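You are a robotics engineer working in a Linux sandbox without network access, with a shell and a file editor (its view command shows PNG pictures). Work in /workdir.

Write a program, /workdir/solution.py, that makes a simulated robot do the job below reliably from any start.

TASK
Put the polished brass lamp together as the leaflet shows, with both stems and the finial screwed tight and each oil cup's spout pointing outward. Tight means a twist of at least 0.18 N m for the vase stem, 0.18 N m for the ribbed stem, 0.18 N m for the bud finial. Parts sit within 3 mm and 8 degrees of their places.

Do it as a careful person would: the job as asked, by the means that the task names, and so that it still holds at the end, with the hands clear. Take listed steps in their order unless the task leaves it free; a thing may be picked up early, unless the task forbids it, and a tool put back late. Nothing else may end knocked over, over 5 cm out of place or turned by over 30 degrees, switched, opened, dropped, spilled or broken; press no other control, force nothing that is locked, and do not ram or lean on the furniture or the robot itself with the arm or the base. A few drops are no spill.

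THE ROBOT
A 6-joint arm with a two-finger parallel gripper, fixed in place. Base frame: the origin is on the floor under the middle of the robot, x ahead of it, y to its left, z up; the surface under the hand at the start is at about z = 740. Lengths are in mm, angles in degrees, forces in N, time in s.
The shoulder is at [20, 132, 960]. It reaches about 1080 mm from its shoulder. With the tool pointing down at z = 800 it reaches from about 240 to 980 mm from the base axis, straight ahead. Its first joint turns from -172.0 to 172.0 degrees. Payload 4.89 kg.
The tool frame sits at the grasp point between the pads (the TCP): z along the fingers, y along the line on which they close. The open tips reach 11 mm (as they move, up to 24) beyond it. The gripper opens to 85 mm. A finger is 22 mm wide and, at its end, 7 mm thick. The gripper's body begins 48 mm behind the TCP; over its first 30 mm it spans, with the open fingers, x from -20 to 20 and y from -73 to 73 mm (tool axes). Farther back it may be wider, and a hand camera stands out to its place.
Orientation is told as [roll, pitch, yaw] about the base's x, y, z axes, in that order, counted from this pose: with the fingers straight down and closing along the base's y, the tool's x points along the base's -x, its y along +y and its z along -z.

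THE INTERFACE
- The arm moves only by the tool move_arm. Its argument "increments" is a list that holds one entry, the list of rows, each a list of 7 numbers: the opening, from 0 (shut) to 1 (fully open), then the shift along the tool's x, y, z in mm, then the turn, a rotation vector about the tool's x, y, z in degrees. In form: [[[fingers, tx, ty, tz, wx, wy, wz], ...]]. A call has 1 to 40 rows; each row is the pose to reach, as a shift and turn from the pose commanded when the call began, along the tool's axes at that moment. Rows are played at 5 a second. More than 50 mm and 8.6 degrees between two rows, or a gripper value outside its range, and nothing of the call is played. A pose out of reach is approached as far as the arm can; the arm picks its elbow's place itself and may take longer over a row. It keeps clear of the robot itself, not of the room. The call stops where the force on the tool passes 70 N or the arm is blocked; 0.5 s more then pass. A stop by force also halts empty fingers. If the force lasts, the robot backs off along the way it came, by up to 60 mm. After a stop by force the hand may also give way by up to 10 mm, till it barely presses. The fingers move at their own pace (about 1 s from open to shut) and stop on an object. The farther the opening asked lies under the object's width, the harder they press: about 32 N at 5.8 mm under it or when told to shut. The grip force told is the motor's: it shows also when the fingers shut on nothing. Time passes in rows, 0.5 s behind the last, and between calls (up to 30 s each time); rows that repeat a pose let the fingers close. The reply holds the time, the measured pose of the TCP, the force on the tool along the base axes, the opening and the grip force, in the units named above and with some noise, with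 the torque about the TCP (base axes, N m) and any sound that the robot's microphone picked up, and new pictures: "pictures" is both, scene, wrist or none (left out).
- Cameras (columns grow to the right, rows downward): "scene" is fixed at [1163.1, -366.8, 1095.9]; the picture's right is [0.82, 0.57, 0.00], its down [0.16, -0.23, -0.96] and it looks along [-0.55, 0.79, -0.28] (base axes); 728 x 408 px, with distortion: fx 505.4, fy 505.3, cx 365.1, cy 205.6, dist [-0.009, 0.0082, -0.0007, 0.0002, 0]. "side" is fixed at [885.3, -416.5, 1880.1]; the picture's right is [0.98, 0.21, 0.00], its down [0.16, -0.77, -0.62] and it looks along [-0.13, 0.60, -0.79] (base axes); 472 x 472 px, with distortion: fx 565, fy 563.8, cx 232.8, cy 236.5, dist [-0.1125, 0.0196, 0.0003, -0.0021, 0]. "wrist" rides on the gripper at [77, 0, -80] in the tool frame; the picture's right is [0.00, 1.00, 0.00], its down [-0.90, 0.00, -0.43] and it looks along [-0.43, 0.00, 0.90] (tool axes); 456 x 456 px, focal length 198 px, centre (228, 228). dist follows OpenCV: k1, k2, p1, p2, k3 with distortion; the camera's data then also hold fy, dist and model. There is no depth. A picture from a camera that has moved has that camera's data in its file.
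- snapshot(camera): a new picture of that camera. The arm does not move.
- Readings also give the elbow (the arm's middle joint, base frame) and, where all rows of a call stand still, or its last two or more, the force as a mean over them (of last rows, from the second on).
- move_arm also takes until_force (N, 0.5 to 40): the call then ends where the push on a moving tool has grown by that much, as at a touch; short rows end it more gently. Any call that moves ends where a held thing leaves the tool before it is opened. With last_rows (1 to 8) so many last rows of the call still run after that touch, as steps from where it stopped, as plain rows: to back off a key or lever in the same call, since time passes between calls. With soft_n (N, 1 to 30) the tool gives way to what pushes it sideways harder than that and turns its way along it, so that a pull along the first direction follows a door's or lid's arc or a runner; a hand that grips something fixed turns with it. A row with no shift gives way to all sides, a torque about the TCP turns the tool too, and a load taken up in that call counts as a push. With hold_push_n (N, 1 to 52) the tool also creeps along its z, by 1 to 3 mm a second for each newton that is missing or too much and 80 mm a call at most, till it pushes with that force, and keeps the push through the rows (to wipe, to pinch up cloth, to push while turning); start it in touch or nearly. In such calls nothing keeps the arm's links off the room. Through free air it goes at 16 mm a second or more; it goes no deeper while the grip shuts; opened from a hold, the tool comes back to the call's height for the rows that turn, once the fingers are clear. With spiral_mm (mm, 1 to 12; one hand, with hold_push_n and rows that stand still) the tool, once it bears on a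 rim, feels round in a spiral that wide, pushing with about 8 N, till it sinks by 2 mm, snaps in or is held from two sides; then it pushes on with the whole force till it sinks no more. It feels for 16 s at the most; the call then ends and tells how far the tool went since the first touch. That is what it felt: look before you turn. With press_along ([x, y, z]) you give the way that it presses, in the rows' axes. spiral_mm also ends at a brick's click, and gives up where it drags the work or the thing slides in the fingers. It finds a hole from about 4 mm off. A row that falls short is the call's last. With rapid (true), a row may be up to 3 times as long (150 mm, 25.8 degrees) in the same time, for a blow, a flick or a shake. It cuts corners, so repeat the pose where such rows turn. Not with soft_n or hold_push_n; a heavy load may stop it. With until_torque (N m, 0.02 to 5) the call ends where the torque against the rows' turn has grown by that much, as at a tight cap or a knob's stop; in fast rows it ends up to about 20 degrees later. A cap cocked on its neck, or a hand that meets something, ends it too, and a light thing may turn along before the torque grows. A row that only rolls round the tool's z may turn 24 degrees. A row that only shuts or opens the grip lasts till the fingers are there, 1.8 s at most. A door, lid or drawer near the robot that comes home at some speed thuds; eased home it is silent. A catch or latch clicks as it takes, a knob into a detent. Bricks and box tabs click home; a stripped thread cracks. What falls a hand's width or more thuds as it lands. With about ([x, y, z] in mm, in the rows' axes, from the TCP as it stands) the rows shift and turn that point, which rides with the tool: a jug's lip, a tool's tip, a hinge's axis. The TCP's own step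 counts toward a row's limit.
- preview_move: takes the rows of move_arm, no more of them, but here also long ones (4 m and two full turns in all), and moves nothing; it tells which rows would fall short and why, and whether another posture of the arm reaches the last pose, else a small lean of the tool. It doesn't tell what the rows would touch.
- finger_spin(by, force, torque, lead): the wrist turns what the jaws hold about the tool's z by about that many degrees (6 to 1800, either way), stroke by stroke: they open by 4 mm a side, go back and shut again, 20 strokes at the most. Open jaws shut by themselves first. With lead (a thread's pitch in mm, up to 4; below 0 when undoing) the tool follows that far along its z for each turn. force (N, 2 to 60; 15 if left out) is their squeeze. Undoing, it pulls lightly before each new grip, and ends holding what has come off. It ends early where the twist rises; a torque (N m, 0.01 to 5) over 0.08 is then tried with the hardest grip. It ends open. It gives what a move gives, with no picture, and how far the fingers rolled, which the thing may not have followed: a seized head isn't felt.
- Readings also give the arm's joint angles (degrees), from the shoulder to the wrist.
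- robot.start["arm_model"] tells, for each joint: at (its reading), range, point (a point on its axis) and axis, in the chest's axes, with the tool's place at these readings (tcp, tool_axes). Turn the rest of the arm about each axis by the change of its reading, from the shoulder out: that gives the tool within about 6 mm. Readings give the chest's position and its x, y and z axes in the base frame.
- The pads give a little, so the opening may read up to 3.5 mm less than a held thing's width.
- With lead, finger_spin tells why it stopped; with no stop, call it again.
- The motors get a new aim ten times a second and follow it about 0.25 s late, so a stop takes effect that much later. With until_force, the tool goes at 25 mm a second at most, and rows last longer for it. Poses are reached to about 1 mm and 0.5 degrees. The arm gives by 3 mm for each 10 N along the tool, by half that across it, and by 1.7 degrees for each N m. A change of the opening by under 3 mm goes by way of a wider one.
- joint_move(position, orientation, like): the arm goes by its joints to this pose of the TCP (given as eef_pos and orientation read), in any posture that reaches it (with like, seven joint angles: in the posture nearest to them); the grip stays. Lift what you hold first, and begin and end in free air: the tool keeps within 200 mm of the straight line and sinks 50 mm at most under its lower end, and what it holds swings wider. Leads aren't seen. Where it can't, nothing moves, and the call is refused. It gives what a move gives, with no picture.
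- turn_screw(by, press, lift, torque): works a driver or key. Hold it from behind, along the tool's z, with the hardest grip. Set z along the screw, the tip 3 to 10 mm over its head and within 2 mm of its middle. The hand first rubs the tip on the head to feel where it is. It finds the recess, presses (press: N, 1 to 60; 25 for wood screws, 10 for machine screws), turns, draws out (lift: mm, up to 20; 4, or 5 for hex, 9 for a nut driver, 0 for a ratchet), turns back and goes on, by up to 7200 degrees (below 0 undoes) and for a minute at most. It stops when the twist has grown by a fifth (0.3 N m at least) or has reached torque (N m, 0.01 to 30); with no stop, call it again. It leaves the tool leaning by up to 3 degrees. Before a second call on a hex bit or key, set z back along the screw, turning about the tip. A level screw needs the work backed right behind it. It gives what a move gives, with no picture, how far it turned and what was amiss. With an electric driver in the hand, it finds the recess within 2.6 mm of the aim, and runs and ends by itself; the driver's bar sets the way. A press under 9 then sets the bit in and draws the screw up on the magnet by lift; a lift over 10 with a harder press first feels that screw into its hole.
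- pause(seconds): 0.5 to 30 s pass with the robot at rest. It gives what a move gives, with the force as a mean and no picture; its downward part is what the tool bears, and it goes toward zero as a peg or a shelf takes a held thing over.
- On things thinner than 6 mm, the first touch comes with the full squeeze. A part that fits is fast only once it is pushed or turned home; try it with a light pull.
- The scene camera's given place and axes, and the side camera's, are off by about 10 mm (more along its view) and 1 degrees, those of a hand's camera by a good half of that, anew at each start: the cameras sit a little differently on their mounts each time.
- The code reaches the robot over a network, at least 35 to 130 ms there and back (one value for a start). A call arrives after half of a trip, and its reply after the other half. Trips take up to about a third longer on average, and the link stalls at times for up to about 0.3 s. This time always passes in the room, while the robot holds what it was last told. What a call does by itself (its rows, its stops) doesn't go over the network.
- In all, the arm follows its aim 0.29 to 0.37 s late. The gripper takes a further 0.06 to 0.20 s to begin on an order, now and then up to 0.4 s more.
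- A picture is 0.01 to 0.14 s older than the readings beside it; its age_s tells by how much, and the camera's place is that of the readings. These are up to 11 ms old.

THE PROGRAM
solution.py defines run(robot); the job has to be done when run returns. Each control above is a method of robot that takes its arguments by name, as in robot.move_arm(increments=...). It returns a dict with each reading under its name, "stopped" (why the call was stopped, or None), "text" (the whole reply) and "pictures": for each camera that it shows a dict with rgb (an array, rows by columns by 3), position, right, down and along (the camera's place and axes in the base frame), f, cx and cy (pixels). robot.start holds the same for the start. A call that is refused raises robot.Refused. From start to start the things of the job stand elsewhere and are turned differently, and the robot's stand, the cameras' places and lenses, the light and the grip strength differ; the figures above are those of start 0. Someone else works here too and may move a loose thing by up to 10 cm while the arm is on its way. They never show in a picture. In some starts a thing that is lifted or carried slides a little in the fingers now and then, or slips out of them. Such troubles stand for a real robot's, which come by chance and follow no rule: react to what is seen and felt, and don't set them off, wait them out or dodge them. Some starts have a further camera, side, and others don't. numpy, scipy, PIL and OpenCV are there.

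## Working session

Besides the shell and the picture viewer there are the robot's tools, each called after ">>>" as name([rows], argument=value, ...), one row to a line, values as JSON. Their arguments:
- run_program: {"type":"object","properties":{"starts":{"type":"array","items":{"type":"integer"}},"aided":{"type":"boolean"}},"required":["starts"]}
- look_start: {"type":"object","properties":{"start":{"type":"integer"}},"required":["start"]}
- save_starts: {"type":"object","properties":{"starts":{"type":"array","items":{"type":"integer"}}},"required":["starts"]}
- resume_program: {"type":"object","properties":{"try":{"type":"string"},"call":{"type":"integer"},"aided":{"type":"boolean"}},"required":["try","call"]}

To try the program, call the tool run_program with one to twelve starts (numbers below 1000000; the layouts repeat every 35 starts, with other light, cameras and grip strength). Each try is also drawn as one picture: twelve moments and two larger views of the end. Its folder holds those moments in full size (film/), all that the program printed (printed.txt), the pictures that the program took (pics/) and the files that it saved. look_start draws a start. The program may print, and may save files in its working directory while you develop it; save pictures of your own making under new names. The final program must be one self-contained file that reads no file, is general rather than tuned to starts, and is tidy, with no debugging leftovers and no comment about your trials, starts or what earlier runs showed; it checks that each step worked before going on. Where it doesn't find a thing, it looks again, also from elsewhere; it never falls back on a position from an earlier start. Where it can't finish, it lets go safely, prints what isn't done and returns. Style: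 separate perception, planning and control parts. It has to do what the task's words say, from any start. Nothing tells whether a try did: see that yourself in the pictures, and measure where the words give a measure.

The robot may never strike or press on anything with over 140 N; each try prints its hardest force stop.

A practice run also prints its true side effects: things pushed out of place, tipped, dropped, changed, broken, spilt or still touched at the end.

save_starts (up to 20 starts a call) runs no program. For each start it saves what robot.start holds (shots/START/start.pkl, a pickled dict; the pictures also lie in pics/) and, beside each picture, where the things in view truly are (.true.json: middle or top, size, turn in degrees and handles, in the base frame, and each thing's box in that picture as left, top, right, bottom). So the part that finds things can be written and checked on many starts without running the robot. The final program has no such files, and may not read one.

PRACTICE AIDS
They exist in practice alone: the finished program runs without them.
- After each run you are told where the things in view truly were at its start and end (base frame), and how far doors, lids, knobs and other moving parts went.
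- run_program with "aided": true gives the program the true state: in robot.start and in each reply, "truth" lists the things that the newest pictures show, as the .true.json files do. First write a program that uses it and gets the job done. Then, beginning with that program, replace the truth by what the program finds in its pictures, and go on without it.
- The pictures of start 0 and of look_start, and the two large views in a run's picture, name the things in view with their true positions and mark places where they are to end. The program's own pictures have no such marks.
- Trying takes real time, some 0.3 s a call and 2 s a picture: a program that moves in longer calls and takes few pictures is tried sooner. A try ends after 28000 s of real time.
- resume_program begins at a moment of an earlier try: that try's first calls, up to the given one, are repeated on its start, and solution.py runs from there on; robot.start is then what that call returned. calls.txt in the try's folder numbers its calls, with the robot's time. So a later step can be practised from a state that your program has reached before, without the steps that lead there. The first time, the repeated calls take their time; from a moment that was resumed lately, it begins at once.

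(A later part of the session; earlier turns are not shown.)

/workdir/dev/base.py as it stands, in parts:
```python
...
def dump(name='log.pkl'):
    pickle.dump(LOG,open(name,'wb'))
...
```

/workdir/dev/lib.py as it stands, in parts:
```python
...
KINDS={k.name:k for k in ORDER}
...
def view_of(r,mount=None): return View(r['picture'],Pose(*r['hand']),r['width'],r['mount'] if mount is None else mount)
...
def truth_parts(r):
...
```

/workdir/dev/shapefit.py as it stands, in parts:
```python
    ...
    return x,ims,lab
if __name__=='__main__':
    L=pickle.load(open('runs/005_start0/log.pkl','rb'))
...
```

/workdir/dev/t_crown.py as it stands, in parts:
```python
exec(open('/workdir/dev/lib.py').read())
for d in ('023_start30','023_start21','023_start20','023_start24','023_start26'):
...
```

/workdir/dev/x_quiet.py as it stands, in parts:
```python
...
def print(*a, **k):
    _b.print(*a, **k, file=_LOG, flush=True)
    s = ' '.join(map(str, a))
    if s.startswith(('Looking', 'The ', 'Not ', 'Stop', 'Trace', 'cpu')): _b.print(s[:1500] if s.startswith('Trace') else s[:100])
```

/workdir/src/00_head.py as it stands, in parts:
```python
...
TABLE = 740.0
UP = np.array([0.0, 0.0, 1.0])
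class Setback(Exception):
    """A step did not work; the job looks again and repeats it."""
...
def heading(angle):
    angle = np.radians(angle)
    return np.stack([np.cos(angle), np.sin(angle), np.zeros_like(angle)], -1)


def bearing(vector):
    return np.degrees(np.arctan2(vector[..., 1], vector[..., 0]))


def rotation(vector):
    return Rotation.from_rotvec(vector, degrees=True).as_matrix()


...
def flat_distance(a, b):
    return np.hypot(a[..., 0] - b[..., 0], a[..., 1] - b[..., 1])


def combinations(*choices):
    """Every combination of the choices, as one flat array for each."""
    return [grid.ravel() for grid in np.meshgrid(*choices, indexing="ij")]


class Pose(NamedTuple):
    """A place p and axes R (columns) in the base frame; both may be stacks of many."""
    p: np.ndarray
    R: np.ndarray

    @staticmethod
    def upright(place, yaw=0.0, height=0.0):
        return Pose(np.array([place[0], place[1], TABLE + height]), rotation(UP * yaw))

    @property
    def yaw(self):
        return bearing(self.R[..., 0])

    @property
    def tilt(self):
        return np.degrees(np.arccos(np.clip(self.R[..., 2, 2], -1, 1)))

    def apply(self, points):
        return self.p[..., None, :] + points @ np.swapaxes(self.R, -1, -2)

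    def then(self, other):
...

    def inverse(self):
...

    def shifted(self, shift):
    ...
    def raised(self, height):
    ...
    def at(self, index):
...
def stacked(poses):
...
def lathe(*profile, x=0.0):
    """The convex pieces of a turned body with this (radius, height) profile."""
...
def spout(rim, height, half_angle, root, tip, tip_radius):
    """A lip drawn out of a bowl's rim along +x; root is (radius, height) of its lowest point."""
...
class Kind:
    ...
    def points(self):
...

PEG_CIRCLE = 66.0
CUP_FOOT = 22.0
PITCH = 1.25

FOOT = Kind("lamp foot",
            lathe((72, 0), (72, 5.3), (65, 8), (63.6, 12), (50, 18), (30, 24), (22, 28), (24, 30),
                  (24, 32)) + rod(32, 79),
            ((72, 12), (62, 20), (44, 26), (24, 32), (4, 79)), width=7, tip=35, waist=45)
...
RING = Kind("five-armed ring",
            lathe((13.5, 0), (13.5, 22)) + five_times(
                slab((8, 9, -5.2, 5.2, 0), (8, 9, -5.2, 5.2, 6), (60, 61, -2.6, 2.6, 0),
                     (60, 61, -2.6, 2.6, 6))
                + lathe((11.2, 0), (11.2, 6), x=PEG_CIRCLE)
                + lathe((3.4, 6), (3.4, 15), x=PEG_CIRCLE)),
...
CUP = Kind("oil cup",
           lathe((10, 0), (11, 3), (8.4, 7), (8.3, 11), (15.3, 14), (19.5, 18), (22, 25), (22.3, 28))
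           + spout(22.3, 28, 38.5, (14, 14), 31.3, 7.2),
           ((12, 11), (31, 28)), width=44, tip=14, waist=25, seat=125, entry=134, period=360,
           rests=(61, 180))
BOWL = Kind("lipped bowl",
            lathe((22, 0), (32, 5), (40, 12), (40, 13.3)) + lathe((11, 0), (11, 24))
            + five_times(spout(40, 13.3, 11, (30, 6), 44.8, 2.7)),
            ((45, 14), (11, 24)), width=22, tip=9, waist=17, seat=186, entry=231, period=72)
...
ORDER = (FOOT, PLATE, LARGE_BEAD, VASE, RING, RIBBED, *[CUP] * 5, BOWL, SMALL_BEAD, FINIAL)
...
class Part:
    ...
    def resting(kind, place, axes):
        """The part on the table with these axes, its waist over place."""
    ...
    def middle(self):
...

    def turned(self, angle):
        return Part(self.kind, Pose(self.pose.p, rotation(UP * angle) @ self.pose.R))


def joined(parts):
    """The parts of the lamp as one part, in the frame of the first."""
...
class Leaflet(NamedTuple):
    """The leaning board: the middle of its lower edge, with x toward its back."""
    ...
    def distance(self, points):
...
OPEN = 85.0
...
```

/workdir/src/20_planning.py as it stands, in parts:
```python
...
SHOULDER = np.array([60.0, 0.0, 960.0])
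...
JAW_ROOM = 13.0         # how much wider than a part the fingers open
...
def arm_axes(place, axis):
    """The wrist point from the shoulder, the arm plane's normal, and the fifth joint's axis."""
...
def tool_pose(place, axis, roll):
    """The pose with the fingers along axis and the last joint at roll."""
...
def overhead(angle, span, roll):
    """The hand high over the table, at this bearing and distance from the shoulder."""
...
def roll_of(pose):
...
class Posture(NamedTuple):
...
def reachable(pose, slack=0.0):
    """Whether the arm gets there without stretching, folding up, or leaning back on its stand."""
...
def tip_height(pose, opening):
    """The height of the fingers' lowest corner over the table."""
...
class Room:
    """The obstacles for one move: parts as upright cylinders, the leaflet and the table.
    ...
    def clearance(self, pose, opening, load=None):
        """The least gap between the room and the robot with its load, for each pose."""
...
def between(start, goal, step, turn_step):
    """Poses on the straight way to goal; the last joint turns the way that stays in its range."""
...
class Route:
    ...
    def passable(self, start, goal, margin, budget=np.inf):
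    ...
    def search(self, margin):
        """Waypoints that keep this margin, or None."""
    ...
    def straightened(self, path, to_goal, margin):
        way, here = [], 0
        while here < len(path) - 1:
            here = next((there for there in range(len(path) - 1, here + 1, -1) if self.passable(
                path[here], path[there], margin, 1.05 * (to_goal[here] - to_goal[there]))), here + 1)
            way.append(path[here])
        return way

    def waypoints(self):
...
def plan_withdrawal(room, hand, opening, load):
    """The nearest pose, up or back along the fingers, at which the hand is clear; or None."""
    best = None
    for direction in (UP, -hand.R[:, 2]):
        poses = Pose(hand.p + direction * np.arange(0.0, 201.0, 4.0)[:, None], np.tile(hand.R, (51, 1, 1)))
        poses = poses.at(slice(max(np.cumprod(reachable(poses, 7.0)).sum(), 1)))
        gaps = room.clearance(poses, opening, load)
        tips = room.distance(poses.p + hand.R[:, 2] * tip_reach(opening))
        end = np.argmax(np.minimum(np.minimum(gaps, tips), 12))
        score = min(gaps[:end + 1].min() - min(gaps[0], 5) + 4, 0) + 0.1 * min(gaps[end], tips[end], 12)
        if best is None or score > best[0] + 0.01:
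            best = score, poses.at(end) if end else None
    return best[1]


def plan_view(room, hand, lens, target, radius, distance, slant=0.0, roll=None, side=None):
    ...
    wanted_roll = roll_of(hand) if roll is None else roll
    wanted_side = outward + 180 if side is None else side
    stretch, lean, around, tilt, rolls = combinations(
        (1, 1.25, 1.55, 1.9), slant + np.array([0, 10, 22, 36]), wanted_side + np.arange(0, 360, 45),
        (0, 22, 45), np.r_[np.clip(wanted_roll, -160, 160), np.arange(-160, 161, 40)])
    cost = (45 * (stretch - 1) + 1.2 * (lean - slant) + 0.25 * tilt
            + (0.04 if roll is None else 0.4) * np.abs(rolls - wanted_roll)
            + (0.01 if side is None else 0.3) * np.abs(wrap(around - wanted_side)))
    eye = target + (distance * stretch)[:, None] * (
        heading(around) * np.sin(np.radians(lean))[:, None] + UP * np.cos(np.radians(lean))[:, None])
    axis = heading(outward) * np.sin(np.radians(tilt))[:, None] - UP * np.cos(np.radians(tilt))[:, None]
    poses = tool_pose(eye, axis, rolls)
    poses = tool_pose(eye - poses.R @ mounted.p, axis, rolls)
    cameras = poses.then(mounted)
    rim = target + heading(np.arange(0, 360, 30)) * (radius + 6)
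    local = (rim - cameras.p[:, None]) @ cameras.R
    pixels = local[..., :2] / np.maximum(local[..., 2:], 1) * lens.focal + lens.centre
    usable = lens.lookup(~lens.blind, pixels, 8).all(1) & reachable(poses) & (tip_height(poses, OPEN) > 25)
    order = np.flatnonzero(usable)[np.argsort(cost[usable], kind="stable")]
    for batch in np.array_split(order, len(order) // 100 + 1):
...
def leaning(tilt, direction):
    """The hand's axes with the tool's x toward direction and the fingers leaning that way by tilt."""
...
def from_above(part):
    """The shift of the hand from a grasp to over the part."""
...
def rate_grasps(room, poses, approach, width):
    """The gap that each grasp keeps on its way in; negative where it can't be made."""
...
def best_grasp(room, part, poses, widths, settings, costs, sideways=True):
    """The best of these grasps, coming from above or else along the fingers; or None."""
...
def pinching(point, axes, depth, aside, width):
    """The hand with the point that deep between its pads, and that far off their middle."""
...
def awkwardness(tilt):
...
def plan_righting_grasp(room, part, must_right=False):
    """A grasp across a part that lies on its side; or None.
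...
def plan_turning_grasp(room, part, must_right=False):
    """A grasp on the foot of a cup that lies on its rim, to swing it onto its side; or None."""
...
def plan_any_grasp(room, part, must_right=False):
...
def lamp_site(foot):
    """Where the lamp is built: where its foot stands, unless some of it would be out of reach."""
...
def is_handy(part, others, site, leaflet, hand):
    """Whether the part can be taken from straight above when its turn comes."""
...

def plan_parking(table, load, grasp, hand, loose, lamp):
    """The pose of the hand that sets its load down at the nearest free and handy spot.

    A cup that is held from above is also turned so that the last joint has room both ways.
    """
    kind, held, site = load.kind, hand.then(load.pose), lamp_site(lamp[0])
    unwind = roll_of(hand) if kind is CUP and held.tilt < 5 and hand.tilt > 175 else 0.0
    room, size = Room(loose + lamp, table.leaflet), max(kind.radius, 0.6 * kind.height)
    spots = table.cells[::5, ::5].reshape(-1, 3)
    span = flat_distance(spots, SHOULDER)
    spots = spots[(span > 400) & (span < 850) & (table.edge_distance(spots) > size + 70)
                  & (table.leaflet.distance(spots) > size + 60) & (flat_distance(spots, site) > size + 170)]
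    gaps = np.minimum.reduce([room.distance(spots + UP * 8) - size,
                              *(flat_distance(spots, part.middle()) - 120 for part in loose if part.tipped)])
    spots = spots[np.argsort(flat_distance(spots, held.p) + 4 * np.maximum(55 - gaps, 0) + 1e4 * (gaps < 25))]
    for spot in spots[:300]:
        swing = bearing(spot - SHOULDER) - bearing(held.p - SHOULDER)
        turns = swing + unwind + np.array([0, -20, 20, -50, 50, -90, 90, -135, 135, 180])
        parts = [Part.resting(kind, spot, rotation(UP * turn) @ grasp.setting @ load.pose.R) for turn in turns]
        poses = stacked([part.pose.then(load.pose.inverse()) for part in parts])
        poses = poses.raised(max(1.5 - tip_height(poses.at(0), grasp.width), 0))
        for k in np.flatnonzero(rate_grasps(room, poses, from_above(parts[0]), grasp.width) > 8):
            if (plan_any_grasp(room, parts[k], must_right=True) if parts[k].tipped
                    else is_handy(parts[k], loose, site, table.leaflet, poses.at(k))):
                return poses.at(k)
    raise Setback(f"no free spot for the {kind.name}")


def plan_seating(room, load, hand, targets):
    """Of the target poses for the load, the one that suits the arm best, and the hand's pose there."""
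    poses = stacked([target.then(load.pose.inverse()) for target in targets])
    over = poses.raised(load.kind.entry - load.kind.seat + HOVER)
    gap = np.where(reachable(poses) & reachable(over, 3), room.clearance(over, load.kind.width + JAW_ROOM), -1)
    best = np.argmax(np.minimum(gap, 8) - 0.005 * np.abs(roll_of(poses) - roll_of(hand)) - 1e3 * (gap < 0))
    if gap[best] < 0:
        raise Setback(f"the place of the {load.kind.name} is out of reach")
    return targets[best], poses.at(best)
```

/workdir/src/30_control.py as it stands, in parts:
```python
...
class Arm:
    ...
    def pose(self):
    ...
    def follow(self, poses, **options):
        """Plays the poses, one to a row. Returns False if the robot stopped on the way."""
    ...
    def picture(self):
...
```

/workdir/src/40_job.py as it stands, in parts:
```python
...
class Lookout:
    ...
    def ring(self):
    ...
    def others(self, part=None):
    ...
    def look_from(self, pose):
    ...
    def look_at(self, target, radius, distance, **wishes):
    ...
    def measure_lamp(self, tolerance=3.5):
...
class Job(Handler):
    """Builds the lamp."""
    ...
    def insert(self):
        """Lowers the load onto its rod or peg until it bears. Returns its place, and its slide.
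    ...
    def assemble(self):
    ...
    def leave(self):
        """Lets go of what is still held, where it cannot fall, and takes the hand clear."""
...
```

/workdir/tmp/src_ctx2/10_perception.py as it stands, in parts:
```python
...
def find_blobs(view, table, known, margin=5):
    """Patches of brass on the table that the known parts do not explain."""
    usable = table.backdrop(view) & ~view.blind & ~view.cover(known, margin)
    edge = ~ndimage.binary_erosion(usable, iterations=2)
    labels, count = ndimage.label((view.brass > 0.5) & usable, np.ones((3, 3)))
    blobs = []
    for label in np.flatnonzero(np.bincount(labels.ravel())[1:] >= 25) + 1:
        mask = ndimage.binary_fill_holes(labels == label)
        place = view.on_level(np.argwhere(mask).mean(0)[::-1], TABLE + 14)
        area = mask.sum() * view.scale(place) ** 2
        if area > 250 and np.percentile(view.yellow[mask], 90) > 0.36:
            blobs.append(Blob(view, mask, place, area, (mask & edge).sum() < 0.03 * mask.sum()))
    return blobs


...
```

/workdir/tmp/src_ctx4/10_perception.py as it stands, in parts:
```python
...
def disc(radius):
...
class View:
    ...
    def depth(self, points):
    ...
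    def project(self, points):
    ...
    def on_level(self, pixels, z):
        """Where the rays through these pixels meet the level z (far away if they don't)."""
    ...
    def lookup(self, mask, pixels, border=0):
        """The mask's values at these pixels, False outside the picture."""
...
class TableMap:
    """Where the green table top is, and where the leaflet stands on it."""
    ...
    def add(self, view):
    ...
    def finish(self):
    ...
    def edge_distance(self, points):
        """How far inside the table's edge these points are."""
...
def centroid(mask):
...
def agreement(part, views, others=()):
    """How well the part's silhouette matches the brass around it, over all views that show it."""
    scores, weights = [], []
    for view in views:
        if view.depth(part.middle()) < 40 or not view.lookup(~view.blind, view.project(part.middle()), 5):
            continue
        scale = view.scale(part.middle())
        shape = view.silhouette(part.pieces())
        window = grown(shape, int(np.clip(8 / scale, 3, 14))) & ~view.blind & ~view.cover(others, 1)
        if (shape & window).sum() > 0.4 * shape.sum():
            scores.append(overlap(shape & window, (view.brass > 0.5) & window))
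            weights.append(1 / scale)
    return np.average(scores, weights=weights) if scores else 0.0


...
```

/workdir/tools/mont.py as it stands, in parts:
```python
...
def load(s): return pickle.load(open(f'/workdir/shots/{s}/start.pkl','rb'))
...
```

```bash
cd /workdir; cat > dev/mk_worlds.py <<'E'
exec(open('/workdir/dev/lib.py').read())
import json
W={}
for d in sorted(glob.glob('runs/02[0-3]_*')):
    s=int(d.split('start')[1])
    R=pickle.load(open(d+'/views.pkl','rb'))
    T=TableMap(); sw=[]
    for r in R:
        if 'sweep' not in r['stage']: break
        sw.append(r); T.add(view_of(r))
    T.finish()
    things={}
    for f in glob.glob(f'shots/{s}/pics/*.true.json'):
        J=json.load(open(f)); J=J if isinstance(J,list) else J.get('things',J)
        for t in J: things[(t['name'],tuple(np.round(np.array(t['centre'][:2])/8)))]=t
    for r in sw:
        for t in r['truth']:
            if sum(k[0]==t['name'] for k in things)<(5 if t['name']=='oil cup' else 1): things[(t['name'],tuple(np.round(np.array(t['centre'][:2])/8)))]=t
    P=truth_parts(dict(truth=list(things.values())))
    last=[r for r in R if r['mount'].any()][0]
    W[s]=dict(inset=T.inset,leaflet=tuple(T.leaflet.pose),parts=[(p.kind.name,tuple(p.pose)) for p in P],lens={k:last[k] for k in ('picture','hand','width','mount')},hand=sw[-1]['hand'])
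    print(s,len(P),end='; ')
pickle.dump(W,open('tmp/worlds.pkl','wb'))
E
python dev/mk_worlds.py
cat > dev/mock.py <<'E'
exec(open('/workdir/dev/lib.py').read())
import time, traceback, io, contextlib
W=pickle.load(open('tmp/worlds.pkl','rb'))
class FakeArm:
    def __init__(s,job,hand): s.job=job; s.pose=hand; s.width=s.aperture=OPEN; s.holding=0.; s.stopped='x'; s.target=0
    def move(s,*way,step=40.):
        job=s.job; gone=0
        for goal in way:
            leg=between(s.pose,goal,step,7.)
            ok=reachable(leg,9.)
            if not ok.all(): job.notes.append(f'unreach {traceback.extract_stack()[-2].name}')
            for k in range(len(leg.p)):
                gone+=np.linalg.norm(leg.p[k]-s.pose.p); s.pose=leg.at(k)
                if job.load and s.holding and gone>job.drop_at and job.drop(): s.width=0; s.holding=0; raise Setback('drop')
    def feel(s,goal,force,step): s.move(goal); return False
    def trim(s,*a): pass
    def grip(s,a):
        s.aperture=min(a,OPEN); s.holding=0
        if a: s.width=s.aperture
    def let_go(s): s.grip(s.width+JAW_ROOM)
    def swivel(s,pivot,angle): s.pose=Pose(pivot,rotation(UP*angle)).then(s.pose.shifted(-pivot))
    def press_down(s,depth,**k): s.pose=s.pose.raised(-(depth-3)-3)
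    def spin(s,angle,torque):
        t=s.job.lamp[-1].kind.thread; s.pose=tool_pose(s.pose.p-UP*t,-UP,np.array(s.job.rng.uniform(-150,150))); s.width=s.aperture=s.width+14; s.holding=0; return 360*t/PITCH,.5
class Mock(Job):
    def __init__(s,w,rng):
        s.rng=rng; s.arm=FakeArm(s,Pose(*w['hand'])); s.lens=view_of(w['lens']); s.mount=w['lens']['mount']
        s.table=TableMap(); s.table.inset=w['inset']; s.table.leaflet=Leaflet(Pose(*w['leaflet']))
        s.loose=[Part(KINDS[n],Pose(*p)) for n,p in w['parts']]; s.lamp=[]; s.load=None; s.surveyed=False; s.setbacks=0
        s.grasp=None; s.pending=[]; s.turned=0.; s.notes=[]; s.drop_at=1e9; s.drops=0; s.picks=0
    def free(s,part,gap=3):
        pts=part.pose.apply(part.kind.points[::5]); 
        for o in s.others(part):
            q=o.pose.apply(o.kind.points[::5]); q=q[q[:,2]<TABLE+100]
            if len(q) and cKDTree(q[:,:2]).query(pts[:,:2])[0].min()<gap or flat_distance(o.middle(),part.middle())<max(o.kind.radius,part.kind.radius)*(o.pose.p[2]<TABLE+100): return False
        return s.table.edge_distance(pts).min()>15 and s.table.leaflet.distance(pts).min()>15
    def shove(s,part):
        old=part.pose
        for _ in range(50):
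            part.pose=Part(part.kind,old.shifted(heading(np.array(s.rng.uniform(0,360)))*s.rng.uniform(40,100))).turned(s.rng.uniform(-40,40)).pose
            if s.free(part,10) and flat_distance(part.pose.p,SHOULDER)<1020: s.notes.append(f'shove {part.kind.name}'); return
        part.pose=old
    def drop(s):
        held=Part(s.load.kind,s.arm.pose.then(s.load.pose)); k=held.kind; s.drop_at=1e9
        for _ in range(20):
            tilt=s.rng.choice([0,*k.rests]); R=rotation(UP*s.rng.uniform(0,360))@rotation([0,tilt,0])@rotation(UP*s.rng.uniform(0,360))
            p=Part.resting(k,held.middle()+heading(np.array(s.rng.uniform(0,360)))*s.rng.uniform(0,70),R)
            if s.free(p): s.loose.append(p); s.drops+=1; s.notes.append(f'drop {k.name} {tilt} {flat_distance(p.middle(),SHOULDER):.0f}'); return True
        return False
    def look(s): return s.lens
    def survey(s):
        span,roll=(700,640,760)[s.setbacks%3],(90,-90,45,-45)[s.setbacks%4]
        s.look_from(overhead(bearing(s.arm.pose.p-SHOULDER),span,roll)); s.surveyed=True
        if s.lamp: s.measure_lamp(1.5)
        if s.ring: s.measure_ring()
    def follow_lamp(s,v,t): return True
    def measure_ring(s):
        crown=joined([p for p in s.lamp if p.kind in (RING,CUP)]); s.look_at(crown.pose.p,crown.kind.radius+10,215+15*s.setbacks)
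    def locate(s,part):
        k=part.kind; d=105+1.1*k.radius+.3*k.height
        s.look_at(part.middle(),max(k.radius,.6*k.height*part.tipped)+6,d)
        if part.tipped: s.look_at(part.middle(),k.radius+12,d,slant=35,side=s.rng.uniform(0,360))
    def reach_round(s,part,grasp,check=True): Job.reach_round(s,part,grasp,False)
    def squeeze(s,part,grasp): s.arm.aperture=0.; s.arm.width=grasp.width
    def pick(s,part,grasp):
        s.picks+=1; s.drop_at=1e9; Job.pick(s,part,grasp)
        if s.rng.random()<.12 and s.drops<4: s.drop_at=s.rng.uniform(0,300)
    def set_down(s):
        Job.set_down(s); p=s.loose[-1]
        if p.tipped:
            t=min([0,*p.kind.rests],key=lambda t:abs(t-p.pose.tilt))
            if p.kind is CUP and p.pose.tilt<125: t=61
            ax=p.pose.R[:,2]; p.pose=Part.resting(p.kind,p.middle(),rotation(heading(bearing(ax)+90)*(t-p.pose.tilt))@p.pose.R).pose
    def turn_error(s,part):
        o=bearing(part.pose.p-(s.ring.pose.p if part.kind is CUP else SHOULDER))
        s.look_at(part.middle(),part.kind.radius+6,150,**(dict(slant=0) if part.kind is CUP else dict(slant=40,side=o+90)))
        return s.rng.choice([0,8],p=[.9,.1]) if s.remaining or LATE else 0.
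LATE=False
def one(layout,seed):
    rng=np.random.default_rng(seed); job=Mock(W[layout],rng)
    if seed%2: job.shove([p for p in job.loose if p.kind is FOOT][0])
    for _ in range(2): job.shove(job.loose[rng.integers(len(job.loose))])
    out=io.StringIO(); t=time.process_time()
    with contextlib.redirect_stdout(out):
        try: job.assemble(); job.drop_at=1e9; job.leave()
        except Exception: print('Looking',traceback.format_exc()[-600:])
    why=[l[15:] for l in out.getvalue().split('\n') if l.strip() and not l.startswith('The ') and 'drop' not in l]
    done=not(job.remaining or job.pending)
    print(layout,seed,'ok' if done else 'FAIL',f'picks {job.picks} {time.process_time()-t:.0f}s',{w:why.count(w) for w in why}, [n for n in job.notes if not done or n.startswith('unr')], '' if done else (len(job.lamp),job.lamp and job.lamp[0].pose.p),flush=True)
    return job
if __name__=='__main__':
    MOST_SETBACKS=6
    for seed in range(int(sys.argv[1]),int(sys.argv[2])):
        L=sorted(W); one(L[seed//2%len(L)],seed)
E
(OMP_NUM_THREADS=1 timeout 550 python dev/mock.py 0 31 > tmp/m1.txt 2>&1 &  OMP_NUM_THREADS=1 timeout 550 python dev/mock.py 31 62 > tmp/m2.txt 2>&1; wait); cat tmp/m1.txt tmp/m2.txt | cut -c1-400
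```

```text
2 14; 0 14; 1 14; 4 14; 5 14; 7 14; 9 14; 10 14; 11 14; 12 14; 13 14; 14 14; 15 14; 16 14; 17 14; 18 14; 3 14; 6 14; 8 14; 19 14; 20 14; 21 14; 22 14; 23 14; 24 14; 25 14; 26 14; 27 14; 28 14; 29 14; 30 14; 
Still running in the background as job /tmp/bash_jobs.1000/9463ca17c3eb (pid 5398).
```

```bash
cd /workdir; cat tmp/m1.txt tmp/m2.txt | cut -c1-400; ps aux | grep mock | head
```

```text
0 0 ok picks 16 30s {} [] 
0 1 ok picks 22 36s {} [] 
1 2 ok picks 17 23s {} [] 
1 3 ok picks 18 25s {} [] 
2 4 ok picks 16 27s {} [] 
2 5 ok picks 20 38s {} [] 
3 6 ok picks 19 31s {} [] 
3 7 ok picks 19 32s {} [] 
4 8 ok picks 24 37s {} [] 
4 9 ok picks 19 29s {} [] 
5 10 ok picks 17 32s {} [] 
5 11 ok picks 22 30s {} [] 
6 12 ok picks 21 35s {} [] 
6 13 ok picks 23 30s {} [] 
7 14 ok picks 20 24s {} [] 
7 15 ok picks 24 37s {} [] 
15 31 ok picks 15 25s {} [] 
16 32 ok picks 18 23s {} [] 
16 33 ok picks 16 20s {} [] 
17 34 ok picks 19 30s {} [] 
17 35 ok picks 21 40s {} [] 
18 36 ok picks 18 27s {} [] 
18 37 ok picks 22 35s {} [] 
19 38 ok picks 17 27s {} [] 
19 39 ok picks 14 18s {} [] 
20 40 ok picks 17 25s {} [] 
20 41 ok picks 16 26s {} [] 
21 42 ok picks 16 24s {} [] 
21 43 ok picks 18 27s {} [] 
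22 44 ok picks 15 17s {} [] 
22 45 ok picks 19 25s {} [] 
23 46 ok picks 15 15s {} [] 
23 47 ok picks 19 20s {} [] 
24 48 ok picks 18 18s {} [] 
24 49 ok picks 17 22s {} [] 
25 50 ok picks 19 32s {} [] 
agent     5407  0.0  0.0   7696  3204 ?        S    23:39   0:00 timeout 550 python dev/mock.py 0 31
agent     5408  0.0  0.0   7696  3232 ?        S    23:39   0:00 timeout 550 python dev/mock.py 31 62
agent     5499  0.0  0.0   4320  2696 ?        S    23:48   0:00 grep mock
```

```bash
cd /workdir; cat tmp/m1.txt tmp/m2.txt | grep -v "{} \[\]"; python -m black --version 2>&1 | tail -1; python -m pyflakes --version 2>&1 | tail -1; for n in 100 105 110; do echo $n $(cat src/*.py | awk -v n=$n 'length>n' | wc -l); done; awk 'length>104 {print FILENAME":"FNR": "$0}' src/*.py | cut -c5-
```

```text
python3.13: No module named black
python3.13: No module named pyflakes
100 71
105 34
110 12
10_perception.py:287:             if mask.sum() * view.scale(place) ** 2 > 200 and np.percentile(view.yellow[mask], 90) > 0.36:
10_perception.py:302:             ends = blob.view.on_level(np.array([centroid(blob.mask), centroid(shape)]), part.middle()[2])
10_perception.py:310:     rolls = np.linspace(0, kind.period, 6 if tilt % 180 else 12, endpoint=False) if kind.period else [0.0]
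10_perception.py:333:         if view.depth(part.middle()) < 40 or not view.lookup(~view.blind, view.project(part.middle()), 5):
10_perception.py:359:         apart = all(flat_distance(part.middle(), other.middle()) > 0.6 * (part.kind.radius + other.kind.radius)
20_planning.py:59:     return Posture(np.stack(balls, -2) + SHOULDER, np.degrees(np.arccos(np.clip(cosine[..., 0], -1, 1))),
20_planning.py:121:         gap = np.minimum((np.minimum(self.distance(centres), centres[..., 2] - TABLE + 6) - radii).min(-1),
20_planning.py:126:             gap = np.minimum.reduce([gap, np.maximum(*self.gaps(middle, radius, bottom, top)).min((-2, -1)),
20_planning.py:257:         poses = Pose(hand.p + direction * np.arange(0.0, 201.0, 4.0)[:, None], np.tile(hand.R, (51, 1, 1)))
20_planning.py:293:     usable = lens.lookup(~lens.blind, pixels, 8).all(1) & reachable(poses) & (tip_height(poses, OPEN) > 25)
20_planning.py:412:     side, skew, tilt, depth, aside = combinations((0, 180), (0, -25, 25, -50, 50), np.arange(-40, 76, 5),
20_planning.py:425:     costs = (np.where(rights, fall + awkwardness(final) + np.abs(final - swung), 40 + 0.3 * np.abs(skew))
20_planning.py:442:     poses = pinching(part.pose.p - UP * 2, leaning(tilt, direction), np.array(6.5), np.array(0.0), CUP_FOOT)
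20_planning.py:463:     parts = [Part(other, Pose.upright(site, 0, other.seat)) for other in ORDER[:stage] if other is not CUP]
20_planning.py:497:                   & (table.leaflet.distance(spots) > size + 60) & (flat_distance(spots, site) > size + 170)]
20_planning.py:499:                               *(flat_distance(spots, part.middle()) - 120 for part in loose if part.tipped)])
20_planning.py:500:     spots = spots[np.argsort(flat_distance(spots, held.p) + 4 * np.maximum(55 - gaps, 0) + 1e4 * (gaps < 25))]
20_planning.py:504:         parts = [Part.resting(kind, spot, rotation(UP * turn) @ grasp.setting @ load.pose.R) for turn in turns]
20_planning.py:518:     gap = np.where(reachable(poses) & reachable(over, 3), room.clearance(over, load.kind.width + JAW_ROOM), -1)
20_planning.py:519:     best = np.argmax(np.minimum(gap, 8) - 0.005 * np.abs(roll_of(poses) - roll_of(hand)) - 1e3 * (gap < 0))
40_job.py:64:         route = Route(self.room(), self.arm.pose, goal, max(self.arm.width, self.arm.aperture), self.load)
40_job.py:83:         return self.look_from(plan_view(self.room(), self.arm.pose, self.lens, target, radius, distance, **wishes))
40_job.py:108:         views = [self.look_at(place, FOOT.radius, distance, slant=slant, roll=roll, side=outward + 180 - roll)
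40_job.py:121:             fits = [fit_outline(centred_on(lamp, blob), [view], self.loose, reaches=(20, 12, 6, 3, 2, 2))
40_job.py:159:             views.append(self.look_at(place, 45, 225, slant=slant, side=side and side + bearing(place - SHOULDER)))
40_job.py:160:             guesses += guess_parts(views[-1], self.table, wanted, known, fallen=bool(self.setbacks or attempt),
40_job.py:164:                      and all(flat_distance(hint, part.middle()) > part.kind.radius + 18 for part in sure)]
40_job.py:181:                 views += [self.look_at(self.lamp[0].pose.p, 130, 330, slant=35, side=side) for side in (0, 120, 240)]
40_job.py:195:             views = [self.look_at(part.middle(), max(kind.radius, 0.6 * kind.height * part.tipped) + 6, distance)]
40_job.py:200:                 views.append(self.look_at(found[0].middle(), kind.radius + 12, distance, slant=35, side=side))
40_job.py:208:                                          for blob in find_blobs(views[0], self.table, self.others(), 10)):
40_job.py:231:             if fit.support < 0.4 or flat_distance(Part(part.kind, fit.pose).middle(), part.middle()) > 3.5:
40_job.py:286:                       key=lambda other: flat_distance(other.middle(), part.middle()) - other.kind.radius)
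40_job.py:322:             pegs = [peg for peg in pegs if all(flat_distance(peg.p, part.pose.p) > 20 for part in self.lamp)]
40_job.py:324:         first = {RING: bearing(arm_axes(site, -UP)[2]) + 180, BOWL: ring and ring.yaw + BOWL_TURN}.get(kind, 0.0)
40_job.py:325:         return [Pose.upright(site, first + yaw, kind.seat) for yaw in np.arange(0.0, 360.0, kind.period or 10.0)]
40_job.py:387:             self.reach_round(standing, plan_upright_grasp(self.room(part), standing, arm.pose) or grasp, False)
40_job.py:400:         """How far a cup or the bowl is turned from its place on the lamp; None if it isn't seen there."""
40_job.py:407:             fit = max((fit_outline(part.turned(turn), [view], self.others(part), reaches=(12, 8, 5, 3, 2, 2))
40_job.py:426:             grasp = (plan_upright_grasp(room, standing, self.arm.pose) or plan_leaning_grasp(room, standing)
40_job.py:507:                                     key=lambda part: abs(wrap(part.pose.yaw - bearing(SHOULDER - part.pose.p)))))
```

```bash
cd /workdir; awk 'length>100 && length<=104 {print FILENAME":"FNR": "$0}' src/0*.py src/1*.py src/2*.py src/3*.py | cut -c5-
```

```text
00_head.py:204:            lathe((10, 0), (11, 3), (8.4, 7), (8.3, 11), (15.3, 14), (19.5, 18), (22, 25), (22.3, 28))
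00_head.py:219:               ((15, 28), (9, 44)), width=28, tip=5, waist=16, seat=222, entry=231, rests=(72, 97, 119),
10_perception.py:82:         """Points on the rim of the pieces' silhouette, with their outward normals in the picture."""
10_perception.py:134:     slope = np.c_[normals, -(normals * local[:, :2]).sum(1) / local[:, 2]] * view.focal / local[:, 2:]
10_perception.py:153:     turns = np.array([40 * UP, (40 if part.kind.period else 0) * axis, 6 * heading(bearing(axis) + 90)])
10_perception.py:208:         cloth = cv2.morphologyEx((view.cloth & ~view.blind).astype(np.uint8), cv2.MORPH_OPEN, disc(2))
10_perception.py:234:             turned = cv2.warpAffine(top, cv2.getRotationMatrix2D((middle, middle), yaw, 1), top.shape)
20_planning.py:100:         self.cylinders = np.concatenate([floor, *(part.kind.cylinders(part.pose) for part in parts)])
20_planning.py:124:             x, y, radius, bottom, top = np.moveaxis(load.kind.cylinders(pose.then(load.pose)), -1, 0)
20_planning.py:222:             to_goal, following = dijkstra(graph, directed=False, indices=last, return_predecessors=True)
20_planning.py:240:                 path[here], path[there], margin, 1.05 * (to_goal[here] - to_goal[there]))), here + 1)
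20_planning.py:262:         score = min(gaps[:end + 1].min() - min(gaps[0], 5) + 4, 0) + 0.1 * min(gaps[end], tips[end], 12)
20_planning.py:279:         (1, 1.25, 1.55, 1.9), slant + np.array([0, 10, 22, 36]), wanted_side + np.arange(0, 360, 45),
20_planning.py:285:         heading(around) * np.sin(np.radians(lean))[:, None] + UP * np.cos(np.radians(lean))[:, None])
20_planning.py:286:     axis = heading(outward) * np.sin(np.radians(tilt))[:, None] - UP * np.cos(np.radians(tilt))[:, None]
20_planning.py:309:     setting: np.ndarray     # the hand's axes, but for a turn about the vertical, to set the part down
20_planning.py:314:     """The hand's axes with the tool's x toward direction and the fingers leaning that way by tilt."""
20_planning.py:431:         grasp = group.any() and best_grasp(room, part, poses.at(group), widths[group], settings[group],
20_planning.py:455:     return (plan_turning_grasp if part.pose.tilt > 150 else plan_righting_grasp)(room, part, must_right)
20_planning.py:515:     """Of the target poses for the load, the one that suits the arm best, and the hand's pose there."""
30_control.py:35:         if self.holding and (abs(self.width - self.holding) > 3.0 or "left the tool" in self.stopped):
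30_control.py:101:         twist = torque if "torque asked for" in self.stopped else float(figure[1]) if figure else 0.0
30_control.py:108:         if not self.follow([Pose(pivot, rotation(UP * angle * share)).then(hand) for share in shares]):
```

```bash
cd /workdir; cp -r src tmp/src_pretidy; cat > tools/ed.py <<'E'
def edit(p, *pairs):
    s=open(p).read()
    for a,b in pairs:
        assert s.count(a)==1,(p,a,s.count(a))
        s=s.replace(a,b)
    open(p,'w').write(s)
E
python - <<'E'
import sys; sys.path.insert(0,'tools')
from ed import edit
edit('src/00_head.py',
('''           lathe((10, 0), (11, 3), (8.4, 7), (8.3, 11), (15.3, 14), (19.5, 18), (22, 25), (22.3, 28))
           + spout(''','''           lathe((10, 0), (11, 3), (8.4, 7), (8.3, 11), (15.3, 14), (19.5, 18), (22, 25),
                 (22.3, 28)) + spout('''),
('''seat=222, entry=231, rests=(72, 97, 119),
              thread=7.5)''','''seat=222, entry=231,
              rests=(72, 97, 119), thread=7.5)'''),
('''def bearing(vector):''','''def inclined(direction, angle):
    """Unit vectors that lean from straight up by angle, toward the bearing direction."""
    angle = np.radians(angle)[..., None]
    return heading(direction) * np.sin(angle) + UP * np.cos(angle)


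def bearing(vector):'''),
('''    @property
    def tipped(self):''','''    @property
    def tipped(self):'''),
('''    def turned(self, angle):''','''    def distance_to(self, other):
        return flat_distance(self.middle(), other.middle())

    def turned(self, angle):'''))

edit('src/10_perception.py',
('''"""Points on the rim of the pieces' silhouette, with their outward normals in the picture."""''',
 '''"""Points on the rim of the pieces' silhouette, and its outward normals in the picture."""'''),
('''    slope = np.c_[normals, -(normals * local[:, :2]).sum(1) / local[:, 2]] * view.focal / local[:, 2:]
''','''    slope = np.c_[normals, -(normals * local[:, :2]).sum(1) / local[:, 2]]
    slope *= view.focal / local[:, 2:]
'''),
('''    turns = np.array([40 * UP, (40 if part.kind.period else 0) * axis, 6 * heading(bearing(axis) + 90)])
''','''    roll, pitch = (40 if part.kind.period else 0) * axis, 6 * heading(bearing(axis) + 90)
    turns = np.array([40 * UP, roll, pitch])
'''),
('''        cloth = cv2.morphologyEx((view.cloth & ~view.blind).astype(np.uint8), cv2.MORPH_OPEN, disc(2))
        self.cloth |= near & view.lookup(cloth > 0, view.project(self.cells))
''','''        cloth = (view.cloth & ~view.blind).astype(np.uint8)
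        cloth = cv2.morphologyEx(cloth, cv2.MORPH_OPEN, disc(2)) > 0
        self.cloth |= near & view.lookup(cloth, view.project(self.cells))
'''),
('''            turned = cv2.warpAffine(top, cv2.getRotationMatrix2D((middle, middle), yaw, 1), top.shape)
''','''            turn = cv2.getRotationMatrix2D((middle, middle), yaw, 1)
            turned = cv2.warpAffine(top, turn, top.shape)
'''),
('''            if mask.sum() * view.scale(place) ** 2 > 200 and np.percentile(view.yellow[mask], 90) > 0.36:
''','''            area = mask.sum() * view.scale(place) ** 2
            if area > 200 and np.percentile(view.yellow[mask], 90) > 0.36:
'''),
('''            ends = blob.view.on_level(np.array([centroid(blob.mask), centroid(shape)]), part.middle()[2])
            part = Part(part.kind, part.pose.shifted(ends[0] - ends[1]))
''','''            centroids = np.array([centroid(blob.mask), centroid(shape)])
            wanted, found = blob.view.on_level(centroids, part.middle()[2])
            part = Part(part.kind, part.pose.shifted(wanted - found))
'''),
('''    rolls = np.linspace(0, kind.period, 6 if tilt % 180 else 12, endpoint=False) if kind.period else [0.0]
''','''    count = 1 if not kind.period else 6 if tilt % 180 else 12
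    rolls = np.arange(count) * kind.period / count
'''),
('''    scores, weights = [], []
    for view in views:
        if view.depth(part.middle()) < 40 or not view.lookup(~view.blind, view.project(part.middle()), 5):
            continue
        scale = view.scale(part.middle())
''','''    scores, weights, middle = [], [], part.middle()
    for view in views:
        if view.depth(middle) < 40 or not view.lookup(~view.blind, view.project(middle), 5):
            continue
        scale = view.scale(middle)
'''),
('''        apart = all(flat_distance(part.middle(), other.middle()) > 0.6 * (part.kind.radius + other.kind.radius)
''','''        apart = all(part.distance_to(other) > 0.6 * (part.kind.radius + other.kind.radius)
'''))

edit('src/20_planning.py',
('''    return Posture(np.stack(balls, -2) + SHOULDER, np.degrees(np.arccos(np.clip(cosine[..., 0], -1, 1))),
                   (elbow * np.cross(normal, UP)).sum(-1))
''','''    bend = np.degrees(np.arccos(np.clip(cosine[..., 0], -1, 1)))
    return Posture(np.stack(balls, -2) + SHOULDER, bend, (elbow * np.cross(normal, UP)).sum(-1))
'''),
('''        self.cylinders = np.concatenate([floor, *(part.kind.cylinders(part.pose) for part in parts)])
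''','''        bodies = [part.kind.cylinders(part.pose) for part in parts]
        self.cylinders = np.concatenate([floor, *bodies])
'''),
('''        gap = np.minimum((np.minimum(self.distance(centres), centres[..., 2] - TABLE + 6) - radii).min(-1),
                         (self.distance(pose.apply(pads[:, :3])) - pads[:, 3]).min(-1))
        if load is not None:
            x, y, radius, bottom, top = np.moveaxis(load.kind.cylinders(pose.then(load.pose)), -1, 0)
            middle = np.stack([x, y, top], -1)
            gap = np.minimum.reduce([gap, np.maximum(*self.gaps(middle, radius, bottom, top)).min((-2, -1)),
                                     (self.leaflet.distance(middle) - 0.87 * radius).min(-1),
                                     bottom.min(-1) - TABLE + 4])
        return gap
''','''        gaps = [np.minimum(self.distance(centres), centres[..., 2] - TABLE + 6) - radii,
                self.distance(pose.apply(pads[:, :3])) - pads[:, 3]]
        if load is not None:
            cylinders = load.kind.cylinders(pose.then(load.pose))
            x, y, radius, bottom, top = np.moveaxis(cylinders, -1, 0)
            middle = np.stack([x, y, top], -1)
            gaps += [np.maximum(*self.gaps(middle, radius, bottom, top)).min(-1),
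                     self.leaflet.distance(middle) - 0.87 * radius, bottom - TABLE + 4]
        return np.concatenate(gaps, -1).min(-1)
'''),
('''            to_goal, following = dijkstra(graph, directed=False, indices=last, return_predecessors=True)
''','''            to_goal, following = dijkstra(graph, False, last, return_predecessors=True)
'''),
('''        way, here = [], 0
        while here < len(path) - 1:
            here = next((there for there in range(len(path) - 1, here + 1, -1) if self.passable(
                path[here], path[there], margin, 1.05 * (to_goal[here] - to_goal[there]))), here + 1)
            way.append(path[here])
        return way
''','''        """The path with every short cut taken that is free and costs hardly more."""
        way, here = [], 0
        while here < len(path) - 1:
            budgets = 1.05 * (to_goal[here] - to_goal)
            here = next((there for there in range(len(path) - 1, here + 1, -1)
                         if self.passable(path[here], path[there], margin, budgets[there])),
                        here + 1)
            way.append(path[here])
        return way
'''),
('''    best = None
    for direction in (UP, -hand.R[:, 2]):
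        poses = Pose(hand.p + direction * np.arange(0.0, 201.0, 4.0)[:, None], np.tile(hand.R, (51, 1, 1)))
''','''    best = None
    for direction in (UP, -hand.R[:, 2]):
        poses = stacked([hand.shifted(direction * length) for length in range(0, 201, 4)])
'''),
('''        score = min(gaps[:end + 1].min() - min(gaps[0], 5) + 4, 0) + 0.1 * min(gaps[end], tips[end], 12)
''','''        narrowing = max(min(gaps[0], 5) - gaps[:end + 1].min() - 4, 0)
        score = 0.1 * min(gaps[end], tips[end], 12) - narrowing
'''),
('''        (1, 1.25, 1.55, 1.9), slant + np.array([0, 10, 22, 36]), wanted_side + np.arange(0, 360, 45),
        (0, 22, 45), np.r_[np.clip(wanted_roll, -160, 160), np.arange(-160, 161, 40)])
''','''        (1, 1.25, 1.55, 1.9), slant + np.array([0, 10, 22, 36]),
        wanted_side + np.arange(0, 360, 45), (0, 22, 45),
        np.r_[np.clip(wanted_roll, -160, 160), np.arange(-160, 161, 40)])
'''),
('''    eye = target + (distance * stretch)[:, None] * (
        heading(around) * np.sin(np.radians(lean))[:, None] + UP * np.cos(np.radians(lean))[:, None])
    axis = heading(outward) * np.sin(np.radians(tilt))[:, None] - UP * np.cos(np.radians(tilt))[:, None]
''','''    eye = target + (distance * stretch)[:, None] * inclined(around, lean)
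    axis = inclined(outward, 180 - tilt)
'''),
('''    usable = lens.lookup(~lens.blind, pixels, 8).all(1) & reachable(poses) & (tip_height(poses, OPEN) > 25)
''','''    usable = (lens.lookup(~lens.blind, pixels, 8).all(1) & reachable(poses)
              & (tip_height(poses, OPEN) > 25))
'''),
('''# the hand's axes, but for a turn about the vertical, to set the part down''','''# the hand's axes to set the part down, but for any turn about z'''),
('''    """The hand's axes with the tool's x toward direction and the fingers leaning that way by tilt."""
    level, tilt = heading(direction), np.radians(tilt)[..., None]
    axis, x = level * np.sin(tilt) - UP * np.cos(tilt), level * np.cos(tilt) + UP * np.sin(tilt)
''','''    """The hand's axes with the tool's x toward direction, and the fingers leaning that way."""
    axis, x = inclined(direction, 180 - tilt), inclined(direction, 90 - tilt)
'''),
('''    side, skew, tilt, depth, aside = combinations((0, 180), (0, -25, 25, -50, 50), np.arange(-40, 76, 5),
                                                  (5, 9), (-4, 0, 4))
''','''    side, skew, tilt, depth, aside = combinations(
        (0, 180), (0, -25, 25, -50, 50), np.arange(-40, 76, 5), (5, 9), (-4, 0, 4))
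'''),
('''    costs = (np.where(rights, fall + awkwardness(final) + np.abs(final - swung), 40 + 0.3 * np.abs(skew))
             + awkwardness(tilt) + 0.4 * np.abs(aside) + 0.5 * (9 - depth))
''','''    outcome = np.where(rights, fall + awkwardness(final) + np.abs(final - swung),
                       40 + 0.3 * np.abs(skew))
    costs = outcome + awkwardness(tilt) + 0.4 * np.abs(aside) + 0.5 * (9 - depth)
'''),
('''        grasp = group.any() and best_grasp(room, part, poses.at(group), widths[group], settings[group],
                                           costs[group])
''','''        grasp = group.any() and best_grasp(room, part, poses.at(group), widths[group],
                                           settings[group], costs[group])
'''),
('''    poses = pinching(part.pose.p - UP * 2, leaning(tilt, direction), np.array(6.5), np.array(0.0), CUP_FOOT)
''','''    poses = pinching(part.pose.p - UP * 2, leaning(tilt, direction), np.array(6.5), np.array(0.0),
                     CUP_FOOT)
'''),
('''    return (plan_turning_grasp if part.pose.tilt > 150 else plan_righting_grasp)(room, part, must_right)
''','''    if part.pose.tilt > 150:
        return plan_turning_grasp(room, part, must_right)
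    return plan_righting_grasp(room, part, must_right)
'''),
('''    parts = [Part(other, Pose.upright(site, 0, other.seat)) for other in ORDER[:stage] if other is not CUP]
''','''    parts = [Part(other, Pose.upright(site, 0, other.seat))
             for other in ORDER[:stage] if other is not CUP]
'''),
('''    """Of the target poses for the load, the one that suits the arm best, and the hand's pose there."""
''','''    """Of the load's target poses, the one that suits the arm best, and the hand's pose there."""
'''),
('''    gap = np.where(reachable(poses) & reachable(over, 3), room.clearance(over, load.kind.width + JAW_ROOM), -1)
    best = np.argmax(np.minimum(gap, 8) - 0.005 * np.abs(roll_of(poses) - roll_of(hand)) - 1e3 * (gap < 0))
''','''    gap = np.where(reachable(poses) & reachable(over, 3),
                   room.clearance(over, load.kind.width + JAW_ROOM), -1)
    rolling = np.abs(roll_of(poses) - roll_of(hand))
    best = np.argmax(np.minimum(gap, 8) - 0.005 * rolling - 1e3 * (gap < 0))
'''))
s=open('src/20_planning.py').read()
a=s.index('def plan_parking('); b=s.index('def plan_seating(')
s=s[:a]+'''def free_spots(table, room, part, loose, site):
    """Spots of the table with room for the part, the near and roomy ones first."""
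    size = max(part.kind.radius, 0.6 * part.kind.height)
    spots = table.cells[::5, ::5].reshape(-1, 3)
    span = flat_distance(spots, SHOULDER)
    spots = spots[(span > 400) & (span < 850) & (table.edge_distance(spots) > size + 70)
                  & (table.leaflet.distance(spots) > size + 60)
                  & (flat_distance(spots, site) > size + 170)]
    gaps = np.minimum.reduce([room.distance(spots + UP * 8) - size]
                             + [flat_distance(spots, other.middle()) - 120
                                for other in loose if other.tipped])
    costs = flat_distance(spots, part.pose.p) + 4 * np.maximum(55 - gaps, 0) + 1e4 * (gaps < 25)
    return spots[np.argsort(costs)[:300]]


def plan_parking(table, load, grasp, hand, loose, lamp):
    """The pose of the hand that sets its load down at the nearest free and handy spot.

    A cup that is held from above is also turned so that the last joint has room both ways.
    """
    kind, held, site = load.kind, hand.then(load.pose), lamp_site(lamp[0])
    room = Room(loose + lamp, table.leaflet)
    unwind = roll_of(hand) if kind is CUP and held.tilt < 5 and hand.tilt > 175 else 0.0
    for spot in free_spots(table, room, Part(kind, held), loose, site):
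        swing = bearing(spot - SHOULDER) - bearing(held.p - SHOULDER)
        turns = swing + unwind + np.array([0, -20, 20, -50, 50, -90, 90, -135, 135, 180])
        parts = [Part.resting(kind, spot, rotation(UP * turn) @ grasp.setting @ load.pose.R)
                 for turn in turns]
        poses = stacked([part.pose.then(load.pose.inverse()) for part in parts])
        poses = poses.raised(max(1.5 - tip_height(poses.at(0), grasp.width), 0))
        for k in np.flatnonzero(rate_grasps(room, poses, from_above(parts[0]), grasp.width) > 8):
            if (plan_any_grasp(room, parts[k], must_right=True) if parts[k].tipped
                    else is_handy(parts[k], loose, site, table.leaflet, poses.at(k))):
                return poses.at(k)
    raise Setback(f"no free spot for the {kind.name}")


def lamp_places(kind, lamp):
    """The poses in the lamp that a part of this kind may take."""
    site, first = lamp[0].pose.p, 0.0
    ring = next((part.pose for part in lamp if part.kind is RING), None)
    if kind is CUP:
        pegs = [Pose.upright(ring.p + heading(yaw) * PEG_CIRCLE, yaw, CUP.seat)
                for yaw in ring.yaw + np.arange(0.0, 360.0, 72.0)]
        pegs = [peg for peg in pegs if all(flat_distance(peg.p, part.pose.p) > 20 for part in lamp)]
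        return sorted(pegs, key=lambda peg: -flat_distance(peg.p, SHOULDER))
    if kind is RING:
        first = bearing(arm_axes(site, -UP)[2]) + 180
    elif kind is BOWL:
        first = ring.yaw + BOWL_TURN
    return [Pose.upright(site, first + yaw, kind.seat)
            for yaw in np.arange(0.0, 360.0, kind.period or 10.0)]


'''+s[b:]
open('src/20_planning.py','w').write(s)
edit('src/00_head.py',('''PEG_CIRCLE = 66.0
CUP_FOOT = 22.0
PITCH = 1.25
''','''PEG_CIRCLE = 66.0   # the radius at which the ring's pegs stand
CUP_FOOT = 22.0     # the width of a cup's foot
BOWL_TURN = 4.0     # of the bowl's lips from the ring's arms
PITCH = 1.25        # of the threads
'''))
edit('src/30_control.py',
('''        if self.holding and (abs(self.width - self.holding) > 3.0 or "left the tool" in self.stopped):
''','''        slipped = abs(self.width - self.holding) > 3.0 or "left the tool" in self.stopped
        if self.holding and slipped:
'''),
('''        figure = re.search(r"([\\d.]+) N m", self.stopped)
        twist = torque if "torque asked for" in self.stopped else float(figure[1]) if figure else 0.0
        return abs(self.reading.get("fingers rolled", 0.0)), twist
''','''        rolled = abs(self.reading.get("fingers rolled", 0.0))
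        if "torque asked for" in self.stopped:
            return rolled, torque
        figure = re.search(r"([\\d.]+) N m", self.stopped)
        return rolled, float(figure[1]) if figure else 0.0
'''),
('''        if not self.follow([Pose(pivot, rotation(UP * angle * share)).then(hand) for share in shares]):
''','''        poses = [Pose(pivot, rotation(UP * angle * share)).then(hand) for share in shares]
        if not self.follow(poses):
'''))
E
awk 'length>100 {print FILENAME":"FNR": "$0}' src/0*.py src/1*.py src/2*.py src/3*.py | cut -c5-
```

```text
(no output)
```

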